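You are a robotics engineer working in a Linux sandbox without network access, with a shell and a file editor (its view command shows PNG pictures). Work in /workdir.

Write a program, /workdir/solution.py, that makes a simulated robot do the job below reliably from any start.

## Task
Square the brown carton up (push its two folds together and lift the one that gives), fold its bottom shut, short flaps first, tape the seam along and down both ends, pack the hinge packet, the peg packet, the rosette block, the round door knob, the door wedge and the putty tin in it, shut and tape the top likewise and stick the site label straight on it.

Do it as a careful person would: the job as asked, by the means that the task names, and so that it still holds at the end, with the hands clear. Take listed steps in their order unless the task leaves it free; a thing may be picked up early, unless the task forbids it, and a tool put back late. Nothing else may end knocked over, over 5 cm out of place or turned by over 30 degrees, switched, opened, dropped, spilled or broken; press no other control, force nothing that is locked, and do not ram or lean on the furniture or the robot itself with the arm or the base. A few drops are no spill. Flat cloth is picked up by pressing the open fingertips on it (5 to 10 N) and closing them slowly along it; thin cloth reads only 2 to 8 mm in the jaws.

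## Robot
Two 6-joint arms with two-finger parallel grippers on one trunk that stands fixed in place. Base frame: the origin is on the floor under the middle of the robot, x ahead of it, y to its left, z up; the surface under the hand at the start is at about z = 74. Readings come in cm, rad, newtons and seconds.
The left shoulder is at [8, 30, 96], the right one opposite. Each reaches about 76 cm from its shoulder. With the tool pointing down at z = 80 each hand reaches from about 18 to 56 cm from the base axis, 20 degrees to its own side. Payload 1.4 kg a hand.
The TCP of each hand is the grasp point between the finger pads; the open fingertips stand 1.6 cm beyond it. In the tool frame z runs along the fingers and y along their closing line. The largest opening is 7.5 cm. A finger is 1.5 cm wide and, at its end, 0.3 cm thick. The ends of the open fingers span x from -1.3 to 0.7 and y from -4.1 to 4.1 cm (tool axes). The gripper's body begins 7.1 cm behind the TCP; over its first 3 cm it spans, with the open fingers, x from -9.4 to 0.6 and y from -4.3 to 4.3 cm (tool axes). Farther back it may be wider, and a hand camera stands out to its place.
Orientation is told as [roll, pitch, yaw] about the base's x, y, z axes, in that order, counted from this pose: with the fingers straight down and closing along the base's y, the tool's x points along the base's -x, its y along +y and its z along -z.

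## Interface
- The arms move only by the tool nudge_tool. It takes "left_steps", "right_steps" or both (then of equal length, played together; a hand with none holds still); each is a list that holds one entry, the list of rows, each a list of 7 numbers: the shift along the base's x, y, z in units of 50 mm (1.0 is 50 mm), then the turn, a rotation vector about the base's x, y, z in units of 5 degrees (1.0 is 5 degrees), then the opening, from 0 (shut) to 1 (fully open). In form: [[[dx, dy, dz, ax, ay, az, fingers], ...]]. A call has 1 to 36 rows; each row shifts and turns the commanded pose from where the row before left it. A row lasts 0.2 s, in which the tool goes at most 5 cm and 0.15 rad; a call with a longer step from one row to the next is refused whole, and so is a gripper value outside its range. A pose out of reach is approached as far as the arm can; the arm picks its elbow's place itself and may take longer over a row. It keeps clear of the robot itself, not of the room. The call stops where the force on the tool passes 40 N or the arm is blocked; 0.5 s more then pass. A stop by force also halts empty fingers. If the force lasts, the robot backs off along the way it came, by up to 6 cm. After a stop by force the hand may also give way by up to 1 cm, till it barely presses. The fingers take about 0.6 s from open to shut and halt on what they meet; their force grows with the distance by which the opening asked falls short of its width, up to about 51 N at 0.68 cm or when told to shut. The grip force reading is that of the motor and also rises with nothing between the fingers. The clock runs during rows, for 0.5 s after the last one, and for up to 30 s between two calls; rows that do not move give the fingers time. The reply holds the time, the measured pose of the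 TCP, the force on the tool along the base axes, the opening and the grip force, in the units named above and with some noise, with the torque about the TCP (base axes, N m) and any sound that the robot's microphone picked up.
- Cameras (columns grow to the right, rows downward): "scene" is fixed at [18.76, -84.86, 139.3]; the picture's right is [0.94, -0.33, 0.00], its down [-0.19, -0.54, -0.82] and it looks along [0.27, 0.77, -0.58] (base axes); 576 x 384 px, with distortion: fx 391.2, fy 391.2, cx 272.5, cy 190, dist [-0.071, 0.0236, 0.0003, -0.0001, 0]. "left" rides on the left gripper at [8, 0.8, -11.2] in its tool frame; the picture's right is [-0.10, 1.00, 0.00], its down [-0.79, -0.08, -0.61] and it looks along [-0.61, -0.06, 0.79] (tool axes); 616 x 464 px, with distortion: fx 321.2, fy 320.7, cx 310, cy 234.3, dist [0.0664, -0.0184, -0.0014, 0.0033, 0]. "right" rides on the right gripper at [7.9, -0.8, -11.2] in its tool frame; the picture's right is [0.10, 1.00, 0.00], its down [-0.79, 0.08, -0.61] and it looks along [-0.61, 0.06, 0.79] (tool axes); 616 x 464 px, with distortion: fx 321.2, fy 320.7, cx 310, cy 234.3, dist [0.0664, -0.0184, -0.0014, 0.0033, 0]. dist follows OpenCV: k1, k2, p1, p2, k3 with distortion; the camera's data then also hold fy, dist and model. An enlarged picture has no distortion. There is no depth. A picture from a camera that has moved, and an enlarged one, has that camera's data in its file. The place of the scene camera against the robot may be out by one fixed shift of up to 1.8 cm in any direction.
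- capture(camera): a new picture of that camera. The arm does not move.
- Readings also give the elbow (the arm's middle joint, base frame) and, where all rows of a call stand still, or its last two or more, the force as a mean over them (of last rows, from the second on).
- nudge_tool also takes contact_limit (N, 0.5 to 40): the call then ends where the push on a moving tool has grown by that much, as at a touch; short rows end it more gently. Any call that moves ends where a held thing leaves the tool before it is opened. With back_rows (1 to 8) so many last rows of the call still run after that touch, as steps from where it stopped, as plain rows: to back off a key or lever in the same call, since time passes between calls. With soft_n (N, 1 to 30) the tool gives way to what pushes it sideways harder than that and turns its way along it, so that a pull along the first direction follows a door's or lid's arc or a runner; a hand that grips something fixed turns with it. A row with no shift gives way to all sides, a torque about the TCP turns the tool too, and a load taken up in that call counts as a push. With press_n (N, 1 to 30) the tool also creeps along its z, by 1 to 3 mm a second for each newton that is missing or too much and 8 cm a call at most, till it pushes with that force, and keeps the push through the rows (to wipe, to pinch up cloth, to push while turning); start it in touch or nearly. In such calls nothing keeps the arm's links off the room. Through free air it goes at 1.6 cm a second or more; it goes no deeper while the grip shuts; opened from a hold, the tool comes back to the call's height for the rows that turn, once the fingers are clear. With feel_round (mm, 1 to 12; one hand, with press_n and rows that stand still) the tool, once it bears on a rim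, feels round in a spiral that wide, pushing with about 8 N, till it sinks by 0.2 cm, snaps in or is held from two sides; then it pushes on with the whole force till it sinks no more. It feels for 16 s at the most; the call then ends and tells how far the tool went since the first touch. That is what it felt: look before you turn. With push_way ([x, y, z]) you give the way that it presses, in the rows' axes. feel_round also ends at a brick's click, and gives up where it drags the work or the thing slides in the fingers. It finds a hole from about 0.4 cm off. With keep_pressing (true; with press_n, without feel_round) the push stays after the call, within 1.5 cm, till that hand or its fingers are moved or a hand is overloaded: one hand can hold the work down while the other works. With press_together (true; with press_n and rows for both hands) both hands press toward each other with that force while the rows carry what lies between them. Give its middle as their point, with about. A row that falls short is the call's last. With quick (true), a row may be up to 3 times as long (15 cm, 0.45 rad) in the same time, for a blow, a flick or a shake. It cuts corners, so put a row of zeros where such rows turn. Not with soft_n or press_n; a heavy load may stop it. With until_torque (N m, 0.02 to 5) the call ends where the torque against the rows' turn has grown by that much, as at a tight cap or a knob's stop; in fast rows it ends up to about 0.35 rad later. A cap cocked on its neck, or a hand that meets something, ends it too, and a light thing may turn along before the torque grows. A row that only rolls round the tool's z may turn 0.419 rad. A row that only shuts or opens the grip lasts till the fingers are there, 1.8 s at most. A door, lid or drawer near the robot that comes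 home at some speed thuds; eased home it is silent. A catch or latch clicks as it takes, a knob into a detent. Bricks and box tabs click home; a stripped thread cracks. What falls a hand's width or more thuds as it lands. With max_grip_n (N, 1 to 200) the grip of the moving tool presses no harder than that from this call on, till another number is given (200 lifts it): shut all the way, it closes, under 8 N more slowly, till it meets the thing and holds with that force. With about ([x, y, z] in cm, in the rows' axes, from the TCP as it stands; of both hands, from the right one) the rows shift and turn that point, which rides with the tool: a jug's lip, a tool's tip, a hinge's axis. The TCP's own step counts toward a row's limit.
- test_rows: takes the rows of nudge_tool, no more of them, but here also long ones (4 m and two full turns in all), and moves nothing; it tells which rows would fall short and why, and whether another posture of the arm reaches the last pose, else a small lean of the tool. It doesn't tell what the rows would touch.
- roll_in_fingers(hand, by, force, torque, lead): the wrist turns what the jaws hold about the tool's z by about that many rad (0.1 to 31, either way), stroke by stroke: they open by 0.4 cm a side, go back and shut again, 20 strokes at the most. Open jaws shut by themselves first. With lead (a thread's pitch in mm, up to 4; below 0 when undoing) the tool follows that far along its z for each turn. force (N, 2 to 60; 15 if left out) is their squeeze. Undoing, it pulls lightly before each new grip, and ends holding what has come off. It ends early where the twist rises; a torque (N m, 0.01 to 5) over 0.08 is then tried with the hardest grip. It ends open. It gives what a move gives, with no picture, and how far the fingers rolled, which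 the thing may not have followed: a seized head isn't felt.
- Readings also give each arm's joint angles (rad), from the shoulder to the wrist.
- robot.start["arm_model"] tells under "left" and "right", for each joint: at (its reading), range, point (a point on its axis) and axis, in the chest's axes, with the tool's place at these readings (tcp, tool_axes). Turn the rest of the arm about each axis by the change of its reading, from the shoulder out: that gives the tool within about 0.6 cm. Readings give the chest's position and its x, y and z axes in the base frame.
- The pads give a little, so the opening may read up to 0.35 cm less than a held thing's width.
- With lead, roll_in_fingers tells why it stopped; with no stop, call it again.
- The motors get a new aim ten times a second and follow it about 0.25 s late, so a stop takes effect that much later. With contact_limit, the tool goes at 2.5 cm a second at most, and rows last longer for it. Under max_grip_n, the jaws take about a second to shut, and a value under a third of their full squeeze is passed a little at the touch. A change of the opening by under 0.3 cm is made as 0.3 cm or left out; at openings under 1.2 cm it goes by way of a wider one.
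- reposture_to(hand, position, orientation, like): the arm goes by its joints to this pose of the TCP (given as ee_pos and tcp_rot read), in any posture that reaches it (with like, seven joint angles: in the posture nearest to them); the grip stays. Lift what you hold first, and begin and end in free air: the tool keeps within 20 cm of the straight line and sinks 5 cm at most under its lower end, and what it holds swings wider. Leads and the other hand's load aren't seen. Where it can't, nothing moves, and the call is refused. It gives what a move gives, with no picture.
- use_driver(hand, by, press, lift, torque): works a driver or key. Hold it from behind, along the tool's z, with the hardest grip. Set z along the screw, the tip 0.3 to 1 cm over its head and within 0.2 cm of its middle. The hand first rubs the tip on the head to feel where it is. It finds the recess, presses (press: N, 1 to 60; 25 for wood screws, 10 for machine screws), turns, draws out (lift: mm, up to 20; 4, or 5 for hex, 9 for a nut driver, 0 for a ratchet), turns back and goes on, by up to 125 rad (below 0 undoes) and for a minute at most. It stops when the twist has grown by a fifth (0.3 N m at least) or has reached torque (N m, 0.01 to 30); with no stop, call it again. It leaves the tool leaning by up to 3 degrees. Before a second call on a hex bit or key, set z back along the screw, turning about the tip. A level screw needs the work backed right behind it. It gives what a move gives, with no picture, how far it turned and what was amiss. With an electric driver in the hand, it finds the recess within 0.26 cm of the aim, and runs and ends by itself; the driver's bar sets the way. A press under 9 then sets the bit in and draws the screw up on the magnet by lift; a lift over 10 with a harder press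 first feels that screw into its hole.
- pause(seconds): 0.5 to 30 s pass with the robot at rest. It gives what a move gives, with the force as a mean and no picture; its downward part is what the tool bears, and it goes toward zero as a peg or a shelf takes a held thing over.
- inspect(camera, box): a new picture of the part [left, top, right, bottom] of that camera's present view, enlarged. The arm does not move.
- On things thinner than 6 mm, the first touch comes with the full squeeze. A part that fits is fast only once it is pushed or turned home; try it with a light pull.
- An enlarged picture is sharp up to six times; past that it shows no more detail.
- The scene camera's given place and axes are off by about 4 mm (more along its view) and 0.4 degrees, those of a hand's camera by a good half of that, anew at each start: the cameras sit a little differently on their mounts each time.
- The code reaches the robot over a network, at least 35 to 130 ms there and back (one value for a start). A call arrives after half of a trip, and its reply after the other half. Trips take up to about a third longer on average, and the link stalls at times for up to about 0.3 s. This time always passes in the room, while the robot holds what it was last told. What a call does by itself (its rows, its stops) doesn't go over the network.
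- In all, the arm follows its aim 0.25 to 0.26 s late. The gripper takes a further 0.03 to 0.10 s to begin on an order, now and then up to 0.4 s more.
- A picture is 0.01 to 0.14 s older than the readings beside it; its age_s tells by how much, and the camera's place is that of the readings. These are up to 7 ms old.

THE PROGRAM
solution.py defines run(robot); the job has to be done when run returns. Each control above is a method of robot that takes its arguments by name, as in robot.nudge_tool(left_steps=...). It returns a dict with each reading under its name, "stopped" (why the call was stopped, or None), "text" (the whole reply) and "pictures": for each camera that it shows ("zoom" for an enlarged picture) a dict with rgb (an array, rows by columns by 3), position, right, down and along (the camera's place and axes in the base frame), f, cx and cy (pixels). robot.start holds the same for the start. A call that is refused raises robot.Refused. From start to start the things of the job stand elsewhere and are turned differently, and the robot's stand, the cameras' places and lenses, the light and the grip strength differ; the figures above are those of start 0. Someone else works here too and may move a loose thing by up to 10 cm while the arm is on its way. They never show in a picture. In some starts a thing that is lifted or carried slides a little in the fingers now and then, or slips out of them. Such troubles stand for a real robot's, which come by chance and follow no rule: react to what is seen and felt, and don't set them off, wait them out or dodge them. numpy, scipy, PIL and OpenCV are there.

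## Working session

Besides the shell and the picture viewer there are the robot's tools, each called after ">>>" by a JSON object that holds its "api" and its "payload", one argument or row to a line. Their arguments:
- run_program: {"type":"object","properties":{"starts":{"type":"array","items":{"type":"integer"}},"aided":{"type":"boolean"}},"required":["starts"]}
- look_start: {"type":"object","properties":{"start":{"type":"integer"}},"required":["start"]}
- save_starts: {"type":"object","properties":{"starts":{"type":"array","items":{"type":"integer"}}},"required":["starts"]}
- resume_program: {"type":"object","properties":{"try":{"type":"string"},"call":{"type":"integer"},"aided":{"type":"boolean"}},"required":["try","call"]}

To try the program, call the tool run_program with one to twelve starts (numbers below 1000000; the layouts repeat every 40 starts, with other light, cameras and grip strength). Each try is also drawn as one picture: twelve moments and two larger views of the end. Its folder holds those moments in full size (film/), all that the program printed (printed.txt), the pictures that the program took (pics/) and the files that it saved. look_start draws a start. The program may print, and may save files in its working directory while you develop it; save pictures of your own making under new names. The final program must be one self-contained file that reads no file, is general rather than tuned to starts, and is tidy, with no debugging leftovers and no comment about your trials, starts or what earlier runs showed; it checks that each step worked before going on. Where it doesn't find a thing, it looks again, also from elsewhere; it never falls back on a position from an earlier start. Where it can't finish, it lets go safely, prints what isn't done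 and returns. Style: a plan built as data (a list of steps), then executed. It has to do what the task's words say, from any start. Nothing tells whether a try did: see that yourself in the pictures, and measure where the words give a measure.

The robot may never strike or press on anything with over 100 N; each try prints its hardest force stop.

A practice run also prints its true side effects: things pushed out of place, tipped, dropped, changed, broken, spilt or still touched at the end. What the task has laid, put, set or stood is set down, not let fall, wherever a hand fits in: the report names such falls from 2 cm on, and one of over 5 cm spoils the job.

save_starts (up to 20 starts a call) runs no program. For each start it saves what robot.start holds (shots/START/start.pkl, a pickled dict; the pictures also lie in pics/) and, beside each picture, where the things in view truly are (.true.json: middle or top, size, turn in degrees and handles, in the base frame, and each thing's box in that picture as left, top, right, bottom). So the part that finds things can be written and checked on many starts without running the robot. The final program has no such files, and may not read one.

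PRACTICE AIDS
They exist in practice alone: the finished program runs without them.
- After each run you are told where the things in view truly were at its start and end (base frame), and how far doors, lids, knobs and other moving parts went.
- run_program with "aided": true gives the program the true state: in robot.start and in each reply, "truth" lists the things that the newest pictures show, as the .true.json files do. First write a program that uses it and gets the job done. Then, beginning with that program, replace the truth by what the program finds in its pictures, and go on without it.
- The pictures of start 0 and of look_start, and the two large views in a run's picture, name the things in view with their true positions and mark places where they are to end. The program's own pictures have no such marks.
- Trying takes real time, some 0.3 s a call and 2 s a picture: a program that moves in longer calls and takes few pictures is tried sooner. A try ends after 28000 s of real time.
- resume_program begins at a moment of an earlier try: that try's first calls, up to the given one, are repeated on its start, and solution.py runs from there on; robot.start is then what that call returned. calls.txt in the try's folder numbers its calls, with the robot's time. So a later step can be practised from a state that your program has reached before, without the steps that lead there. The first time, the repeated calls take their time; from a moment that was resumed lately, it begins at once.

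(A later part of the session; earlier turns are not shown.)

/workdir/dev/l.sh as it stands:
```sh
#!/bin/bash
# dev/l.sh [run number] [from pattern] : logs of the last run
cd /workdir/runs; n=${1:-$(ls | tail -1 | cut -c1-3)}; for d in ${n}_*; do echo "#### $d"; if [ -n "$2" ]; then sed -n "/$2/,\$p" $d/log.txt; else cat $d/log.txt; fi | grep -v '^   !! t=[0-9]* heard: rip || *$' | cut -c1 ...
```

```bash
cd /workdir; W=170 dev/l.sh
```

```text
#### 060_start9
== 0 to_posture t=4.0 call=1 cpu=0
r30 one OK lag 6.9 0.22 F [-0.4, -1.8, 31.4] M [0.09, -0.11, -0.01]
r30 many OK lag 6.9 0.23 F [0.0, -1.9, 32.3] M [0.06, -0.16, 0.03]
r30 slow OK lag 6.9 0.23 F [0.5, -1.6, 30.5] M [0.1, -0.08, 0.0]
r42 one OK lag 8.2 0.32 F [-1.4, 0.0, 30.4] M [0.12, -0.09, -0.04]
r42 many OK lag 8.1 0.32 F [-0.1, -0.5, 30.0] M [0.2, -0.06, -0.07]
r42 slow OK lag 8.1 0.32 F [-1.3, -1.5, 30.6] M [0.2, -0.15, -0.07]
   !! t=90 right hand out of reach, approached as far as the arm can: row 8 (row 8: the arm would meet the robot's body; short by 0.7 cm and 0.017 rad) || 
p25 one STOP  [-3.5, 1.7, 33.0] [-0.08, 0.21, 0.02]
   !! t=96 right hand out of reach, approached as far as the arm can: row 2 (row 2: the arm would meet the robot's body; short by 0.7 cm and 0.017 rad) || 
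p25 many STOP 5.2 [0.1, 0.7, 1.2] [0.0, 0.01, 0.02]
   !! t=105 right hand out of reach, approached as far as the arm can: row 17 (row 17: the arm would meet the robot's body; short by 0.3 cm and 0.017 rad) || 
p25 slow STOP  [-6.0, 0.2, 39.2] [-0.05, 0.21, -0.07]
== 1 blocked t=106.1 call=45 cpu=0
```

```bash
cd /workdir && ls src dev && wc -l src/*.py dev/*.py && cat src/a_base.py
```

```text
dev:
aid.py
b.sh
ba.py
bb.py
c.sh
c1.py
cal_test.py
dry.py
dv.py
e1.py
e10.py
e11.py
e12.py
e13.py
e14.py
e2.py
e3.py
e4.py
e5.py
e6.py
e7.py
e8.py
e9.py
ed.py
geo.py
l.sh
last.sh
lay.py
lib.py
mk.sh
off.py
p.sh
r.py
s1.py
s2.py
s3.py
s3_old.py
sq.py
sq2.py
t1.py
tn.py
truth.py
v.sh
x1.py
x2.py
x3.py

src:
a_base.py
b_calib.py
c_room.py
d_see.py
e_carton.py
f_turn.py
g_tape.py
   314 src/a_base.py
   200 src/b_calib.py
   184 src/c_room.py
     9 src/d_see.py
   196 src/e_carton.py
    67 src/f_turn.py
   152 src/g_tape.py
    74 dev/aid.py
    69 dev/ba.py
    41 dev/bb.py
    27 dev/c1.py
    19 dev/cal_test.py
    49 dev/dry.py
    21 dev/dv.py
    19 dev/e1.py
    19 dev/e10.py
    15 dev/e11.py
    33 dev/e12.py
     8 dev/e13.py
    23 dev/e14.py
    32 dev/e2.py
    25 dev/e3.py
    37 dev/e4.py
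    29 dev/e5.py
    31 dev/e6.py
    22 dev/e7.py
     4 dev/e8.py
    19 dev/e9.py
    10 dev/ed.py
    17 dev/geo.py
    25 dev/lay.py
   452 dev/lib.py
    39 dev/off.py
     7 dev/r.py
    96 dev/s1.py
    39 dev/s2.py
    30 dev/s3.py
    31 dev/s3_old.py
    37 dev/sq.py
    35 dev/sq2.py
    52 dev/t1.py
    23 dev/tn.py
    82 dev/truth.py
     1 dev/x1.py
     1 dev/x2.py
    18 dev/x3.py
  2733 total
"""Makes up a flat carton, packs it, tapes it shut and labels it, with two arms.

Lengths are in cm, angles in degrees (joint angles in rad), forces in N; all in the base frame.
"""
import cv2
import numpy as np
from scipy.sparse import coo_matrix
from scipy.sparse.csgraph import connected_components
from scipy.spatial.distance import cdist
from scipy.spatial.transform import Rotation

TABLE = 74.0
HANDS = ('left', 'right')
SIDE = {'left': 1.0, 'right': -1.0}
X, Y, Z = np.eye(3)
NONE = np.zeros(3)
DOWN = np.diag([-1.0, 1.0, -1.0])


class Trouble(Exception):
    """A step did not give what it should."""


def require(condition, message):
    if not condition:
        raise Trouble(message)


# ---------------------------------------------------------------- geometry

def vec(*values):
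    return np.array(values, float)


def norm(v):
    return np.linalg.norm(v, axis=-1)


def unit(v):
    return np.asarray(v, float) / norm(v)


def sin(degrees):
    return np.sin(np.radians(degrees))


def cos(degrees):
    return np.cos(np.radians(degrees))


def wrap(degrees, period=360):
    return (degrees + period / 2) % period - period / 2


def heading(v):
    return np.degrees(np.arctan2(v[1], v[0]))


def level(p, z):
    return vec(p[0], p[1], z)


def spin(v):
    """Rotation matrix of a rotation vector."""
    return cv2.Rodrigues(np.asarray(v, float))[0]


def rotvec(R):
    return Rotation.from_matrix(R).as_rotvec()


def turn(axis, degrees):
    return spin(unit(axis) * np.radians(degrees))


def rpy(roll=0.0, pitch=0.0, yaw=0.0):
    """Tool axes, counted from fingers down; a negative pitch points them ahead."""
    return turn(Z, yaw) @ turn(Y, pitch) @ turn(X, roll) @ DOWN


def frame(z, y):
    x = unit(np.cross(y, z))
    return np.column_stack([x, np.cross(unit(z), x), unit(z)])


def tip(p, R):
    """The TCP for fingertips at p."""
    return p - 1.6 * R[:, 2]


# ---------------------------------------------------------------- the arms

LIMITS = np.array([[-2.58, 3.01], [-1.53, 2.05], [0.04, 3.05], [-1.53, 1.53], [0.04, 3.10], [-2.05, 2.05]])
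STIFFNESS = vec(80, 80, 80, 11, 10, 10)
SLACK = vec(0.007, 0.020, 0.017, 0.017, 0.013, 0.013)
WRIST = vec(4.4, 0, 16.63)


def chain(hand, q):
    """Tool position and axes, and each joint's point and axis, at the joint angles q."""
    s = SIDE[hand]
    axes = [-s * Z, Y, Y, Y, s * X, s * Z]
    links = [vec(6, 30 * s, 96), 2 * X, 26.4 * Z, vec(24.5, 0, 6.0), -7.4 * Z, NONE]
    p, R, points, ways = NONE, np.eye(3), [], []
    for link, axis, angle in zip(links, axes, q - vec(0, 0, 1, 1, 1, 0) * np.pi / 2):
        p = p + R @ link
        points.append(p)
        ways.append(R @ axis)
        R = R @ spin(axis * angle)
    R = R @ DOWN
    return p + R @ WRIST, R, np.array(points), np.array(ways)


def joints(hand, p, R):
    """Joint angles for a tool pose, and their least distance from a limit (below 0: out of reach)."""
    s = SIDE[hand]
    w = p - R @ WRIST - vec(6, 30 * s, 96)
    azimuth = np.arctan2(w[1], w[0])
    L = spin(-azimuth * Z) @ R
    side = np.arcsin(np.clip(L[1, 2], -1, 1))
    pitch = (np.arctan2(-L[2, 2], L[0, 2]) + 2.0) % (2 * np.pi) - 2.0
    M = (spin((pitch - np.pi / 2) * Y) @ spin(side * X)).T @ L @ DOWN
    r, h = np.hypot(w[0], w[1]) - 2 - 7.4 * np.cos(pitch), w[2] + 7.4 * np.sin(pitch)
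    d, upper, lower = np.hypot(r, h), 26.4, np.hypot(24.5, 6.0)
    bend = np.arccos(np.clip((d * d - upper ** 2 - lower ** 2) / (2 * upper * lower), -1, 1))
    shoulder = np.arctan2(r, h) - np.arctan2(lower * np.sin(bend), upper + lower * np.cos(bend))
    elbow = bend + np.arctan2(6.0, 24.5)
    q = vec(-s * azimuth, shoulder, elbow, pitch - shoulder - elbow + np.pi / 2, np.pi / 2 + s * side,
            s * np.arctan2(M[1, 0], M[0, 0]))
    return q, min(np.min(q - LIMITS[:, 0]), np.min(LIMITS[:, 1] - q), (upper + lower - d) / 5)


def read_pose(reading, hand):
    return np.array(reading[hand + '_ee_pos']), rpy(*np.degrees(reading[hand + '_tcp_rot']))


class Arm:
    """One arm: where it is meant to be, and the command that brings its soft joints there."""

    def __init__(self, hand, reading):
        self.hand = hand
        self.offset = np.zeros(6)
        self.point = 1.2 * Z
        self.load = (0.0, NONE)
        self.held = np.zeros((0, 4))
        self.grip = min(1.0, reading[hand + '_opening'] / 7.5)
        self.read(reading)
        self.restart()

    def read(self, reading):
        self.read_at = read_pose(reading, self.hand)
        self.opening = reading[self.hand + '_opening']

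    def restart(self):
        """After a stop the robot's command is its present pose."""
        self.sent, self.aim = self.read_at, self.pose()
        self.way, self.bias, self.push = np.zeros(6), np.zeros(6), NONE

    def angles(self):
        return joints(self.hand, *self.read_at)[0] + self.offset

    def pose(self):
        return chain(self.hand, self.angles())[:2]

    def tips(self):
        p, R = self.pose()
        return p + 1.6 * R[:, 2]

    def levers(self, q, point):
        p, R, points, axes = chain(self.hand, q)
        return np.cross(axes, p + R @ point - points) / 100

    def felt(self):
        """The hand's push on its work, from how far the joints trail their command."""
        q = self.angles()
        lag = joints(self.hand, *self.sent)[0] + self.offset - q - SLACK * self.way
        torque = STIFFNESS * lag - self.levers(q, self.load[1])[:, 2] * self.load[0]
        weight = 1 / (STIFFNESS * SLACK + 0.2)
        return np.linalg.lstsq(self.levers(q, self.point) * weight[:, None], torque * weight, rcond=None)[0]

    def command(self, q, push):
        """The pose to ask for; where a joint meets its limit, the others keep the work point in place."""
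        torque = self.levers(q, self.point) @ push + self.levers(q, self.load[1])[:, 2] * self.load[0]
        wish = q - self.offset + SLACK * self.way + self.bias + torque / STIFFNESS
        held = np.clip(wish, LIMITS[:, 0], LIMITS[:, 1])
        if np.any(held != wish):
            levers = self.levers(q, self.point).T
            held[:3] += np.linalg.lstsq(levers[:, :3], levers @ (wish - held), rcond=0.08)[0]
        return chain(self.hand, held)[:2]


def swing(hand, start, end, lift=0.0):
    """Waypoints from one pose to another, evenly through the joints."""
    q0, q1 = joints(hand, *start)[0], joints(hand, *end)[0]
    count = int(np.abs(q1 - q0).max() / 0.12) + 1
    way = []
    for share in np.arange(1, count + 1) / count:
        p, R = chain(hand, q0 + (q1 - q0) * share)[:2]
        way.append((p + Z * lift * np.sin(np.pi * share), R))
    return way


class Bot:
    """The robot, with its readings and pictures put right by what the survey has found."""

    def __init__(self, robot):
        self.robot = robot
        self.arm = {h: Arm(h, robot.start) for h in HANDS}
        self.left, self.right = self.arm['left'], self.arm['right']
        self.mount = {camera: np.zeros(6) for camera in (*HANDS, 'scene')}
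        self.heard = ''
        self.known = {}
        self.things = {}

    def take(self, reply):
        for arm in self.arm.values():
            arm.read(reply)
        self.heard += ' '.join(line for line in reply['text'].split('\n') if 'heard' in line)
        return reply

    def wait(self, seconds):
        self.take(self.robot.pause(seconds=seconds))

    def send(self, goals, **options):
        """Plays (position, axes, opening) goals for each hand; False if they were cut short."""
        rows = {h: [] for h in goals}
        last = {h: self.arm[h].sent for h in goals}
        for stage in zip(*goals.values()):
            steps = [(p - last[h][0], rotvec(R @ last[h][1].T)) for h, (p, R, _) in zip(goals, stage)]
            count = max(int(max(norm(shift) / 4.9, norm(angle) / 0.147)) + 1 for shift, angle in steps)
            for h, (shift, angle), (p, R, opening) in zip(goals, steps, stage):
                rows[h] += [np.r_[shift / count / 5, np.degrees(angle) / count / 5, opening].tolist()] * count
                last[h] = (p, R)
        total = len(rows[next(iter(goals))])
        size = int(np.ceil(total / np.ceil(total / 36)))
        for first in range(0, total, size):
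            part = {h: rows[h][first:first + size] for h in goals}
            reply = self.take(self.robot.nudge_tool(**{h + '_steps': [part[h]] for h in goals}, **options))
            stopped = reply['stopped'] or 'out of reach' in reply['text']
            for h in goals:
                self.arm[h].grip = part[h][-1][6]
                if stopped:
                    self.arm[h].restart()
            if stopped:
                return False
        for h in goals:
            self.arm[h].sent = last[h]
        return True

    def move(self, left=None, right=None, step=3.0, turn_step=0.11, rest=0, settle=0, **options):
        """Straight legs through waypoints (position, axes, opening, push); None keeps a value."""
        ways = {h: way for h, way in zip(HANDS, (left, right)) if way is not None}
        goals = {h: [] for h in ways}
        now = {h: (*self.arm[h].aim, self.arm[h].grip, self.arm[h].push) for h in ways}
        q = {h: joints(h, *self.arm[h].aim)[0] for h in ways}
        for k in range(max(len(way) for way in ways.values())):
            given = {h: (*(way[k] if k < len(way) else ()), *[None] * 4) for h, way in ways.items()}
            to = {h: [old if new is None else new for old, new in zip(now[h], given[h])] for h in ways}
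            legs = {h: (to[h][0] - now[h][0], rotvec(to[h][1] @ now[h][1].T), to[h][3] - now[h][3]) for h in ways}
            count = max(int(max(norm(shift) / step, norm(angle) / turn_step, norm(push) / 2.5) - 1e-6) + 1
                        for shift, angle, push in legs.values())
            for h, (shift, angle, push) in legs.items():
                arm = self.arm[h]
                for share in np.arange(1, count + 1) / count:
                    ahead = self.solve(h, now[h][0] + shift * share, spin(angle * share) @ now[h][1], to[h][2])
                    arm.way = np.clip(arm.way + (ahead - q[h]) / 0.002, -1, 1)
                    q[h] = ahead
                    goals[h].append((*arm.command(ahead, now[h][3] + push * share), to[h][2]))
            now = to
        for h in ways:
            goals[h] += goals[h][-1:] * rest
            self.arm[h].aim, self.arm[h].push = tuple(now[h][:2]), now[h][3]
        done = self.send(goals, **options)
        require(done or 'contact_limit' in options, 'a move was stopped')
        for _ in range(settle if done else 0):
            self.settle(ways)
        return done

    def solve(self, hand, p, R, opening):
        q, margin = joints(hand, p, R)
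        require(margin > -0.12, f'the {hand} hand cannot reach {np.round(p)}')
        return q

    def settle(self, hands):
        """Takes out what friction has left between the aim and the readings."""
        goals = {}
        for h in hands:
            arm = self.arm[h]
            p, R = arm.pose()
            if norm(p - arm.aim[0]) > 0.12 or norm(rotvec(R @ arm.aim[1].T)) > 0.02:
                q = joints(h, *arm.aim)[0]
                gap = np.clip(q - arm.angles(), -0.05, 0.05)
                off = np.abs(gap) > 0.0015
                arm.bias = arm.bias + off * gap * np.where(gap * arm.way > 0, 0.9, 0.4)
                arm.way = np.where(off, np.sign(gap), arm.way)
                goals[h] = [(*arm.command(q, arm.push), arm.grip)] * 2
        if goals:
            require(self.send(goals), 'a move was stopped')

    def go(self, hand, *way, **options):
        return self.move(**{hand: way}, **options)

    def both(self, way_of, **options):
        return self.move(*(way_of(h) for h in HANDS), **options)

    def look(self, camera, box=None):
        """A new picture, or an enlarged part of one."""
        if box is None:
            picture = self.robot.capture(camera=camera)['pictures'][camera]
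        else:
            picture = self.robot.inspect(camera=camera, box=[int(v) for v in box])['pictures']['zoom']
        view = View(camera, picture, self.arm)
        view.correct(self.arm[camera].offset if camera in HANDS else None, self.mount[camera])
        return view
```

```bash
cd /workdir && cat src/c_room.py src/d_see.py
```

```text
# ---------------------------------------------------------------- the things and the room between them

LONG, SHORT, WALL, FLAP, CARD = 12.0, 8.5, 5.05, 8.4, 0.35
ITEMS = {'hinge packet': (8.0, 4.8, 2.8), 'peg packet': (7.5, 4.5, 3.4), 'rosette block': (5.6, 5.6, 2.4),
         'round door knob': (4.8, 4.8, 3.9), 'door wedge': (8.4, 3.6, 3.0), 'putty tin': (5.4, 5.4, 3.4)}
SIZES = {**ITEMS, 'gun': (30.7, 12.5, 5.8), 'feeder': (15.2, 12.0, 7.5)}


class Thing:
    """An upright block of the given size, by default standing on the table."""

    def __init__(self, size, place, yaw=0.0, foot=TABLE):
        self.size, self.yaw = np.array(size, float), yaw
        self.centre = level(place, foot + size[2] / 2)

    @property
    def axes(self):
        return turn(Z, self.yaw)

    def block(self):
        return self

    def distance(self, points):
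        beyond = np.abs((points - self.centre) @ self.axes) - self.size / 2
        return norm(np.maximum(beyond, 0)) + np.minimum(beyond.max(-1), 0)


class Carton:
    """The carton as twelve panels. Its own x runs along the short walls, y along the long ones, z to the upper end.

    A pitch of -90 lays that end toward the robot; a skew of -90 folds the walls flat.
    Flap angles (0 open, 90 shut) are those of the left, right, near and far flap.
    """

    def __init__(self, place, yaw, pitch=0.0, skew=0.0, upper=(0, 0, 0, 0), lower=(0, 0, 0, 0)):
        self.place, self.yaw, self.pitch, self.skew = level(place, TABLE), yaw, pitch, skew
        self.upper, self.lower = np.array(upper, float), np.array(lower, float)

    def but(self, **changes):
        return Carton(**{**vars(self), **changes})

    @property
    def axes(self):
        return turn(Z, self.yaw) @ turn(Y, self.pitch)

    @property
    def centre(self):
        return self.place + Z * (CARD / 2 - (self.own_panels() @ self.axes[2]).min())

    def own_panels(self):
        short = vec(cos(self.skew), sin(self.skew), 0)
        walls = [(s * LONG * Y, short, SHORT, s * np.cross(short, Z), WALL - 0.2) for s in (1, -1)]
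        walls += [(s * SHORT * short, Y, LONG, -s * X, WALL + 0.15) for s in (-1, 1)]
        panels = [[mid + along * half * i + Z * hinge * j for i, j in ((-1, -1), (1, -1), (1, 1), (-1, 1))]
                  for mid, along, half, _, hinge in walls]
        for end, angles in ((Z, self.upper), (-Z, self.lower)):
            for (mid, along, half, inward, hinge), angle in zip(walls, angles):
                flap = FLAP * (end * cos(angle) + inward * sin(angle))
                panels.append([mid + end * hinge + along * (half - 0.3) * i + flap * j
                               for i, j in ((-1, 0), (1, 0), (1, 1), (-1, 1))])
        return np.array(panels)

    def panels(self):
        return self.centre + self.own_panels() @ self.axes.T

    def block(self):
        corners = (self.panels().reshape(-1, 3) - self.place) @ turn(Z, self.yaw)
        low, high = corners.min(0) - CARD / 2, corners.max(0) + CARD / 2
        return Thing(high - low, self.place + turn(Z, self.yaw) @ (low + high) / 2, self.yaw)


PLATFORM = Thing((27, 91, 11), (2, 0), foot=79.8)
FINGER = np.array([(0.4, -1.3), (-0.4, -1.3), (0.3, 0), (-1.5, 0), (0.1, 1.3), (-2.6, 1.3), (-0.2, 2.6), (-3.9, 2.6),
                   (-0.4, 4.2), (-3, 4.2), (-5.7, 4.2), (-8.3, 5.2)])
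PALM = np.array([(x, y, -7, 1.8) for x in (-1, -4.4, -7.8) for y in (-2.7, 0, 2.7)]
                + [(-4.4, 0, z, 3.1) for z in (-10.5, -13.5, -16.6)]
                + [(8, 0, -11.2, 1.8), (5, 0, -11, 0.8), (2, 0, -11, 0.8)])


def line(a, b, count):
    return np.linspace(a, b, count)


def balls(points, radius):
    return np.column_stack([points, np.broadcast_to(radius, len(points))])


def moved(spheres, p, R):
    return balls(p + spheres[:, :3] @ R.T, spheres[:, 3])


def body(hand, q, opening):
    """Spheres (centre and radius) that fill an arm with its hand."""
    p, R, points, axes = chain(hand, q)
    radius = 0.3 + 0.15 * (FINGER[:, 1] + 1.3)
    fingers = [np.column_stack([FINGER[:, 0], s * (opening / 2 + radius - 0.15), -FINGER[:, 1], radius]) for s in (1, -1)]
    motor = SIDE[hand] * axes[4] * 7.2
    return np.vstack([moved(np.vstack([*fingers, PALM]), p, R), balls(line(points[4], points[4] + motor, 3), 3.1),
                      balls(line(points[3], points[3] + motor, 2), 3.3), balls(line(points[3], points[2], 7), 4.3),
                      balls(line(points[2], points[1], 6), 5.0)])


def gap(a, b):
    return (cdist(a[:, :3], b[:, :3]) - a[:, 3:] - b[:, 3]).min()


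def room(spheres, blocks):
    return min((block.distance(spheres[:, :3]) - spheres[:, 3]).min() for block in blocks)


def blocks_of(bot, *but):
    return [thing.block() for name, thing in bot.things.items() if name not in but]


def clearance(bot, hand, pose, opening, blocks):
    """How far the arm and what it holds keep from the blocks, the table and the platform; below 0 out of reach."""
    q, margin = joints(hand, *pose)
    if margin < 0:
        return 30 * margin - 5
    spheres = body(hand, q, opening)
    plain = room(spheres[:-3], [PLATFORM])
    spheres = np.vstack([spheres, moved(bot.arm[hand].held, *pose)])
    return min(plain, room(spheres, blocks or [PLATFORM]), (spheres[:, 2] - spheres[:, 3]).min() - TABLE + 1.5)


def route(bot, hand, end, opening):
    """A way through the joints to a pose, lifted as far as the things in between ask for."""
    start, blocks = bot.arm[hand].aim, blocks_of(bot)
    width = 7.5 * max(opening, bot.arm[hand].grip)
    enough = min(2.5, *(clearance(bot, hand, pose, width, blocks) - 0.3 for pose in (start, end)))
    tried = []
    for height in (0, 86, 92, 98, 104, 110):
        rise, fall = ([(q, R) for q in line(p, level(p, max(p[2], height)), int(max(height - p[2], 0) / 3) + 1)]
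                      for p, R in (start, end))
        rise, fall = ([part[0]] + [pose for pose in part[1:] if joints(hand, *pose)[1] > 0] for part in (rise, fall))
        way = rise[1:] + swing(hand, rise[-1], fall[-1]) + fall[-2::-1]
        tried.append((min(clearance(bot, hand, pose, width, blocks) for pose in way), -height, way))
        if tried[-1][0] >= enough:
            break
    free, _, way = max(tried, key=lambda t: t[:2])
    require(free > min(enough, 0) - 1.5, f'no free way for the {hand} hand')
    return [(*pose, opening) for pose in way]


def travel(bot, **goals):
    """Takes hands through free air to (position, axes, opening); one after the other where they would meet."""
    ways = {h: route(bot, h, goal[:2], goal[2]) for h, goal in goals.items()}

    def least_gap(stages):
        at = {h: bot.arm[h].aim for h in HANDS}
        gaps = []
        for stage in stages:
            for k in range(max(map(len, stage.values()))):
                at.update({h: way[min(k, len(way) - 1)][:2] for h, way in stage.items()})
                gaps.append(gap(*(body(h, joints(h, *at[h])[0], 7.5) for h in HANDS)))
        return min(min(gaps), 3.0)

    singly = [{h: way} for h, way in ways.items()]
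    for stage in max(([ways], singly, singly[::-1]), key=least_gap):
        bot.move(**stage, step=4.5, turn_step=0.14)


def eyeing(target, bearing, slope, distance):
    """The tool pose whose camera sees a point beside the fingers, looking along a bearing and down a slope."""
    out = -turn(Z, bearing) @ X
    R = end_on(out, 90 - slope - 16)
    return target + distance * (out * cos(slope) + Z * sin(slope)) - R @ vec(8, 0, -11.2), R


def end_on(out, lean):
    """Tool axes for a hand that leans toward `out` and closes across it, with its camera on that side."""
    return frame(-Z * cos(lean) - out * sin(lean), np.cross(out, Z))


def against(edge, way, R, depth):
    """The TCP at which shut fingers, pushing along `way` with their tips `depth` below a level edge, touch it."""
    h = np.linspace(-1.6, 4.6, 63)
    back = np.interp(h, [-1.6, 0, 2.5, 3.8, 4.6], [-0.6, -2, -4.5, -6.5, -9.4])
    rims = np.vstack([np.column_stack([x, s * (0.79 + 0.305 * h), -h]) for x in (back, 0.59 - 0.07 * h) for s in (1, -1)])
    rims = rims @ R.T
    height, along = rims[:, 2].min() + depth, np.cross(Z, way)
    return edge - Z * height - way * (rims[rims[:, 2] <= height] @ way).max() - along * (1.2 * R[:, 2] @ along)


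# ---------------------------------------------------------------- seeing

def watch_carton(bot, hands):
    box = bot.things['carton']
    target = level(box.place, min(box.centre[2], 85))
    travel(bot, **{h: (*eyeing(target, -55 * SIDE[h], 38, 47), 1) for h in hands})
    return [bot.look(h) for h in HANDS] + [close_up(bot, box.centre, 20)]
```

```bash
cd /workdir && cat src/e_carton.py src/f_turn.py
```

```text
# ---------------------------------------------------------------- making up the carton

def reach(hand, poses):
    return min(joints(hand, *pose[:2])[1] for pose in poses)


def first_in_reach(hand, options, poses_of):
    """The first option whose poses are well within reach, or else the best one."""
    return max(options, key=lambda option: min(0.15, reach(hand, poses_of(option))))


def square_up(bot):
    """Pushes the two folds together, lifts the one that gives and bends the walls past square, so that they stay."""
    flat = bot.things['carton']
    right = -flat.axes[:, 1]
    hinge = flat.place + (LONG - SHORT) * right
    first = max(0.0, (hinge[1] + 2) / -right[1])
    second = max(0.0, (hinge[1] + 14) / -right[1]) - first

    def edge(angle):
        return hinge + (2 * SHORT * cos(angle) - 0.5) * right + (2 * SHORT * sin(angle) + 0.7) * Z

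    def prong(angle, R, up=0.0):
        return tip(edge(angle) + (up - 2.5) * Z - right * 2.5 / np.tan(np.radians(max(angle, 60))) + 2.5 * R[:, 1], R)

    stop, fold = hinge - (2 * LONG + 0.8) * right, hinge + (2 * SHORT + 1.1) * right
    RL = first_in_reach('left', [rpy(-25, pitch, flat.yaw) for pitch in (0, -10, -20, -30)],
                        lambda R: [(tip(stop + shift * right + 6 * Z, R), R) for shift in (0, first + second)])
    RR = first_in_reach('right', [rpy(-5, pitch, flat.yaw) for pitch in range(-20, -50, -5)],
                        lambda R: [(tip(fold + 6 * Z, R), R), (edge(88) + (first + 1.5) * right, R)])
    RF = first_in_reach('right', [rpy(30, pitch, flat.yaw) for pitch in range(-18, -50, -6)],
                        lambda R: [(prong(90, R) + first * right, R), (prong(139, R) + (first + second) * right, R)])
    travel(bot, left=(tip(stop + 6 * Z, RL), RL, 0), right=(tip(fold + 7 * Z, RR), RR, 0))
    bot.move([(tip(stop + 1.2 * Z, RL),)], [(tip(fold + 1.2 * Z, RR),)], step=1.5, settle=1)
    bot.move([(tip(stop - 0.4 * Z, RL),)], [(tip(fold - 0.4 * Z, RR),)], step=0.4, rest=1)
    note('touch', bot.left.tips() - stop, bot.right.tips() - fold)
    fold = level(fold, bot.right.tips()[2] + 0.3)
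    bot.go('right', (tip(fold, RR),), (tip(fold - 2.5 * right, RR),), (None, None, None, -4 * right), step=0.5)
    note('fold', bot.right.tips() - fold)
    fold = fold + right * ((bot.right.tips() - fold) @ right)
    hinge = level(fold - 2 * SHORT * right, TABLE)
    bot.go('right', (tip(fold, RR), None, None, -9 * right), (tip(fold + 1.8 * Z, RR),), step=0.5)
    bot.move([(None, None, None, 22 * right)], [(None, None, None, -28 * right)])
    spy(bot, 'pop')

    def lift(angle, depth, push, shift=0.0):
        return against(edge(angle), -right, RR, depth) + shift * right, None, None, -push * right

    bot.move([(None, None, None, push * right) for push in (12, 6, 3)],
             [lift(12, 0.7, 14), lift(25, 1.2, 7), lift(40, 2, 4)], step=1.5)
    stages = ((60, 0.4), (75, 0.75), (88, 1.0))
    bot.move([(tip(stop + 0.9 * Z, RL),)] + [(tip(stop + 0.9 * Z + first * share * right, RL),) for _, share in stages],
             [()] + [lift(angle, 2.5, 2.5, first * share) for angle, share in stages], step=1.5)
    hinge, stop = hinge + first * right, stop + first * right + 0.9 * Z
    spy(bot, '88')
    let_down = lift(22, 2.5, 0, 2)[0]
    bot.go('right', *[lift(angle, 2.5, 0) for angle in (70, 50, 35, 22)], (let_down,), step=2)
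    spy(bot, '22')
    bot.go('right', (let_down + 5 * Z,), (prong(22, RF, 4) + 3.2 * right, RF, 5 / 7.5), (prong(22, RF) + 3.2 * right,), step=2)
    bot.go('right', *[(prong(angle, RF), None, None, -2.5 * right - 2 * Z * (angle > 50)) for angle in (22, 40, 60, 75, 90)],
           step=1.5)
    spy(bot, '90')
    hinge, stop = hinge + second * right, stop + second * right
    bot.move([(tip(stop, RL), None, None, 2 * right)], [(prong(90, RF),)], step=1.5)
    bot.go('right', (prong(97, RF), None, None, -1.5 * right - 6 * Z), step=1)
    spy(bot, 'press')
    bot.go('left', (tip(stop + Z - 4 * right, RL), None, None, NONE), (tip(stop + 10 * Z - 9 * right, RL),),
           (tip(stop + 22 * Z - 14 * right - 8 * X, RL),))
    bot.go('right', *[(prong(angle, RF), None, None, -right - 6 * Z) for angle in (110, 122, 135, 139)], step=1.5, rest=1)
    spy(bot, '139')
    bot.go('right', *[(prong(angle, RF, 0.3), None, None, NONE) for angle in (125, 110, 95, 80)], step=1)
    bot.go('right', (prong(72, RF, 1),), (prong(72, RF, 6) + 3 * right,), step=2)
    bot.things['carton'] = flat.but(place=hinge - (LONG - 1.5) * right, skew=-10)
    require(find_carton(bot, 'skew').skew > -30, 'the carton has not stayed open')


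def stand_up(bot):
    """Takes the lying carton by the flap of its roof and stands it on the far end, at the work place."""
    box = bot.things['carton']
    up, along, toward = box.axes.T
    depth = WALL + 0.35 if box.lower[0] > 45 else WALL + FLAP + 0.15

    def tool(angle, yaw):
        F = turn(Z, yaw) @ turn(Y, angle)
        return frame(F @ vec(cos(50), -sin(50), 0), F @ Z)

    R = tool(20, box.yaw)
    roof = box.centre + (SHORT + 0.1) * (up * cos(box.skew) + along * sin(box.skew)) + 10.9 * toward
    aside = first_in_reach('left', (4, 2, 0, -2, -4), lambda aside: [(roof + aside * along - 5 * R[:, 2] + Z, R)])
    start, end = roof + aside * along, bot.known['work place'] + vec(SHORT + 0.1, 4, 0)

    def stage(angle, lift=0.0):
        share = (angle - 20) / 70
        height = TABLE + (10.9 + depth) * sin(angle) + 15.5 * cos(angle) + lift
        return level((start - toward) * (1 - share) + end * share, height), tool(angle, box.yaw * (1 - share))

    travel(bot, left=(start - 5.5 * R[:, 2], R, 0.7))
    bot.go('left', (start,), step=2.5)
    rise = (10.9 + depth) * 0.225
    bot.go('left', (start + 0.45 * rise * Z, None, 0.45), (start + 0.73 * rise * Z, None, 0.2),
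           (start + rise * Z - toward, None, 0), step=1, rest=2)
    spy(bot, 'pinch')
    require(bot.left.opening > 0.1, 'the flap of the roof is not in the fingers')
    bot.go('left', stage(30), stage(45), stage(60), stage(75), stage(86, 1), step=2)
    bot.go('left', stage(90, -0.3), step=1, settle=1)
    spy(bot, 'down')
    bot.go('left', (None, None, 0.8), rest=3)
    p, R = bot.left.aim
    bot.go('left', (p + vec(-0.7, 2, 5), turn(Y, -20) @ R), (p + vec(-10, 16, 7), turn(Y, -25) @ R), step=1.5)
    bot.things['carton'] = box.but(place=bot.known['work place'] + (4 - aside) * Y, yaw=0.0, pitch=0.0)
    find_carton(bot, 'skew')


def true_up(bot):
    """Pinches both short flaps and racks the walls past square and back."""
    box, place = bot.things['carton'], bot.known['work place']
    height = box.centre[2] + 10.6

    def grip(hand, place, yaw, skew, up=0.0):
        return level(place + turn(Z, yaw) @ Y * LONG * SIDE[hand], height + up), rpy(0, -33, yaw + skew)

    travel(bot, **{h: (*grip(h, box.place, box.yaw, box.skew, 6), 1) for h in HANDS})
    bot.both(lambda h: [grip(h, box.place, box.yaw, box.skew)], step=2.5)
    bot.both(lambda h: [(None, None, 0)], rest=2)
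    require(min(arm.opening for arm in bot.arm.values()) > 0.1, 'a short flap is not in the fingers')
    bot.both(lambda h: [grip(h, place, -15, 45)])
    spy(bot, 'racked')
    bot.both(lambda h: [grip(h, place, 3, 0)], settle=1)
    bot.both(lambda h: [(None, None, 0.6)], rest=2)
    bot.both(lambda h: [grip(h, place, 3, 0, 6)])
    bot.things['carton'] = box.but(place=place, yaw=3.0, skew=0.0)
    require(abs(find_carton(bot, 'skew').skew) < 9, 'the carton is not square')


def fold_short_flaps(bot, depth, hold):
    """Folds both short flaps at once, far enough past shut that they spring back to lie level."""
    box = bot.things['carton']

    def stage(hand, angle, push=0.0, away=0.0):
        out = box.axes[:, 1] * SIDE[hand]
        R = end_on(out, np.interp(angle, [0, 90, 130, 160], [50, 45, 35, 12]))
        face = out * cos(angle) + Z * sin(angle)
        p = box.centre + out * (LONG + 0.15 + away) + Z * (WALL - 0.2) + 6.2 * (Z * cos(angle) - out * sin(angle))
        return tip(p, R), R, 1, -push * face

    travel(bot, **{h: stage(h, 0, away=3)[:3] for h in HANDS})
    bot.both(lambda h: [stage(h, angle, 5.5 * min(1, angle / 45)) for angle in np.linspace(10, depth, 10)], step=1.5)
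    bot.wait(hold)
    spy(bot, 'over')
    bot.both(lambda h: [stage(h, angle) for angle in (130, 110, 90, 70, 45)], step=1.5)
    bot.things['carton'] = box.but(upper=(88, 88, 0, 0))
    require(min(find_carton(bot, 'skew', 'short flaps').upper[:2]) > 80, 'the short flaps have sprung back')


def fold_long_flaps(bot):
    """Bends both long flaps by their ends; then the left hand straddles the seam and holds both shut."""
    box = bot.things['carton']
    goal = box.but(place=taping_place(bot), yaw=0.0, skew=0.0, upper=[90] * 4)

    def stage(hand, angle, roll, opening, end=8.5, radius=6.0, lean=None, push=0.0, pull=0.0, share=1.0):
        F = turn(Z, box.yaw + (goal.yaw - box.yaw) * share)
        out, side = F @ Y * SIDE[hand], -F @ X * SIDE[hand]
        face, Q = side * cos(angle) + Z * sin(angle), turn(np.cross(side, Z), roll)
        R = Q @ end_on(out, lean or {'left': 72, 'right': 60}[hand])
        p = box.centre + (goal.place - box.place) * share + Z * (WALL + 0.15) + side * SHORT + out * end
        p = p + radius * (Z * cos(angle) - side * sin(angle)) + 0.18 * face
        return tip(p - Q @ side * opening / 2 * (lean == 40), R), R, opening / 7.5, -push * face - pull * out

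    def straddle(angle, roll, opening, push=0.0, radius=6.3):
        return stage('left', angle, roll, opening, radius=radius, lean=40, push=push)

    travel(bot, **{h: stage(h, 0, 20 * (h == 'right'), 6, end=12, radius=9.5, lean=60, share=0)[:3] for h in HANDS})
    bot.both(lambda h: [stage(h, 0, 0, 6, share=0)], settle=1)
    bot.both(lambda h: [(None, None, 0)], rest=3)
    spy(bot, 'pinch')
    require(min(arm.opening for arm in bot.arm.values()) > 0.1, 'a long flap is not in the fingers')
    bot.both(lambda h: [stage(h, angle, angle, 0, push=4 * (angle > 0), pull=-3 * cos(angle) * (angle > 0), share=share)
                        for angle, share in ((0, 0.4), (12, 0.4), (24, 0.5), (36, 0.7), (48, 0.9), (58, 1), (64, 1))], step=1.5)
    spy(bot, '64')
    bot.move([stage('left', angle, angle, 0, push=push) for angle, push in ((52, 2), (40, 1), (30, 0))],
             [stage('right', 62, 62, 0, push=2)], step=1.5)
    bot.go('left', (None, None, 0.45), stage('left', 28, 28, 3.4, end=10, radius=10.5), step=2.5)
    bot.go('left', straddle(12, -5, 7.5, radius=9.8), straddle(14, -10, 7.5, radius=6.5))
    spy(bot, 'hook')
    bot.move([straddle(28, -10, 7.5, 1), straddle(40, -10, 7.5, 3), straddle(52, -8, 7.5, 5), straddle(62, 0, 6.3, 6),
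              (*straddle(64, 0, 6.2)[:3], -12 * Z)], [()] * 4 + [(None, None, None, NONE)], step=1.5)
    spy(bot, '62')
    bot.go('right', (None, None, 0.18), stage('right', 62, 62, 1.35, end=13, radius=7),
           stage('right', 50, 35, 1.35, end=14, radius=9, lean=50), step=2)
    spy(bot, 'out')
    bot.go('left', *[(*straddle(angle, 0, 2 * (SHORT + 0.1 - 6.3 * sin(angle)))[:3], -push * Z)
                     for angle, push in ((72, 14), (81, 15), (90, 19))], step=1)
    bot.things['carton'] = goal
    require(min(find_carton(bot, 'skew', 'long flaps', hands=['right']).upper[2:]) > 83, 'the long flaps are not shut')


# ---------------------------------------------------------------- turning the carton

def swivel(bot, half, lever, first, degrees, place):
    """Turns the shut carton on the table: two fingers push opposite walls, each near one end of its wall."""
    box = bot.things['carton']
    top = box.centre[2] + WALL + CARD

    def stage(hand, share, push=0.0, away=0.0, up=0.0):
        out = turn(Z, first + degrees * share) @ X * SIDE[hand]
        edge = box.place + (place - box.place) * share + out * (half + CARD / 2 + away)
        edge = level(edge + np.cross(Z, out) * lever * np.sign(degrees), top + up)
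        offset = edge - vec(6, 30 * SIDE[hand], top)
        R = rpy(0, -np.clip(2 * (norm(offset) - 37), 15, 35) - 1.5 * up, heading(offset))
        return against(edge, -out, R, 2.5), R, 0, -push * out

    travel(bot, **{h: stage(h, 0, away=1.6, up=5)[:3] for h in HANDS})
    bot.both(lambda h: [stage(h, 0, away=1.6), stage(h, 0)], step=2)
    count = int(abs(degrees) / 10) + 1
    bot.both(lambda h: [stage(h, share, 1.5) for share in line(0, 1, count + 1)[1:]], step=1.5, rest=1)
    spy(bot, 'swivel')
    bot.both(lambda h: [stage(h, 1, away=1.5), stage(h, 1, away=2, up=5)], step=2)
    bot.things['carton'] = box.but(place=place, yaw=wrap(box.yaw + degrees, 180) if abs(first + degrees - 90) < 45 and half == LONG
                                   else box.yaw + degrees)
    return find_carton(bot)


def turn_round(bot):
    """Turns the carton end for end."""
    place = taping_place(bot)
    box = bot.things['carton']
    box = swivel(bot, SHORT, 8, box.yaw, 100 - box.yaw, place)
    box = swivel(bot, LONG, 5.5, box.yaw - 90, 180 - box.yaw, place)
    require(abs(box.yaw) < 14 and norm(box.place - place) < 5, 'the carton has not turned round')


def clasp(bot, tilt, degrees, place, yaw, depth=0.0, force=8.0):
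    """Takes the carton between both open hands by its end walls, turns it about its length and sets it down."""
    box = bot.things['carton']
    goal = box.but(place=place, yaw=yaw, pitch=box.pitch + degrees)

    def stage(hand, share, push=0.0, away=0.0, up=0.0):
        now = box.but(place=box.place + (place - box.place) * share, yaw=box.yaw + (yaw - box.yaw) * share,
                      pitch=box.pitch + degrees * share)
        out, F = now.axes[:, 1] * SIDE[hand], turn(Z, now.yaw) @ turn(Y, tilt + degrees * share)
        R = frame(F @ X * cos(52) - out * sin(52), np.cross(F @ X, out))
        return tip(now.centre + out * (LONG + CARD + away) - F @ X * depth + Z * up, R), R, 0.8, -push * out

    lift = 1.0 if degrees else 0.0
    travel(bot, **{h: stage(h, 0, away=3, up=2)[:3] for h in HANDS})
    bot.both(lambda h: [stage(h, 0, away=1)], settle=1)
    bot.both(lambda h: [stage(h, 0), stage(h, 0, force)], step=0.6)
    spy(bot, 'clasp')
    bot.both(lambda h: [stage(h, share, force, up=lift) for share in line(0, 1, 10)], step=1.5)
    spy(bot, 'turned')
    bot.both(lambda h: [stage(h, 1, force, up=-0.2), stage(h, 1), stage(h, 1, away=1.5)], step=0.6)
    bot.both(lambda h: [stage(h, 1, away=3, up=3)])
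    bot.things['carton'] = goal


def lay_over(bot):
    """Lays the carton on a long wall, with its open end toward the robot."""
    clasp(bot, 25, 90, vec(max(43, bot.known['work place'][0] - 1), -2, TABLE), 0.0)
    box = bot.things['carton']
    bot.things['carton'] = box.but(pitch=-90.0, upper=box.lower, lower=box.upper)
    find_carton(bot)
```

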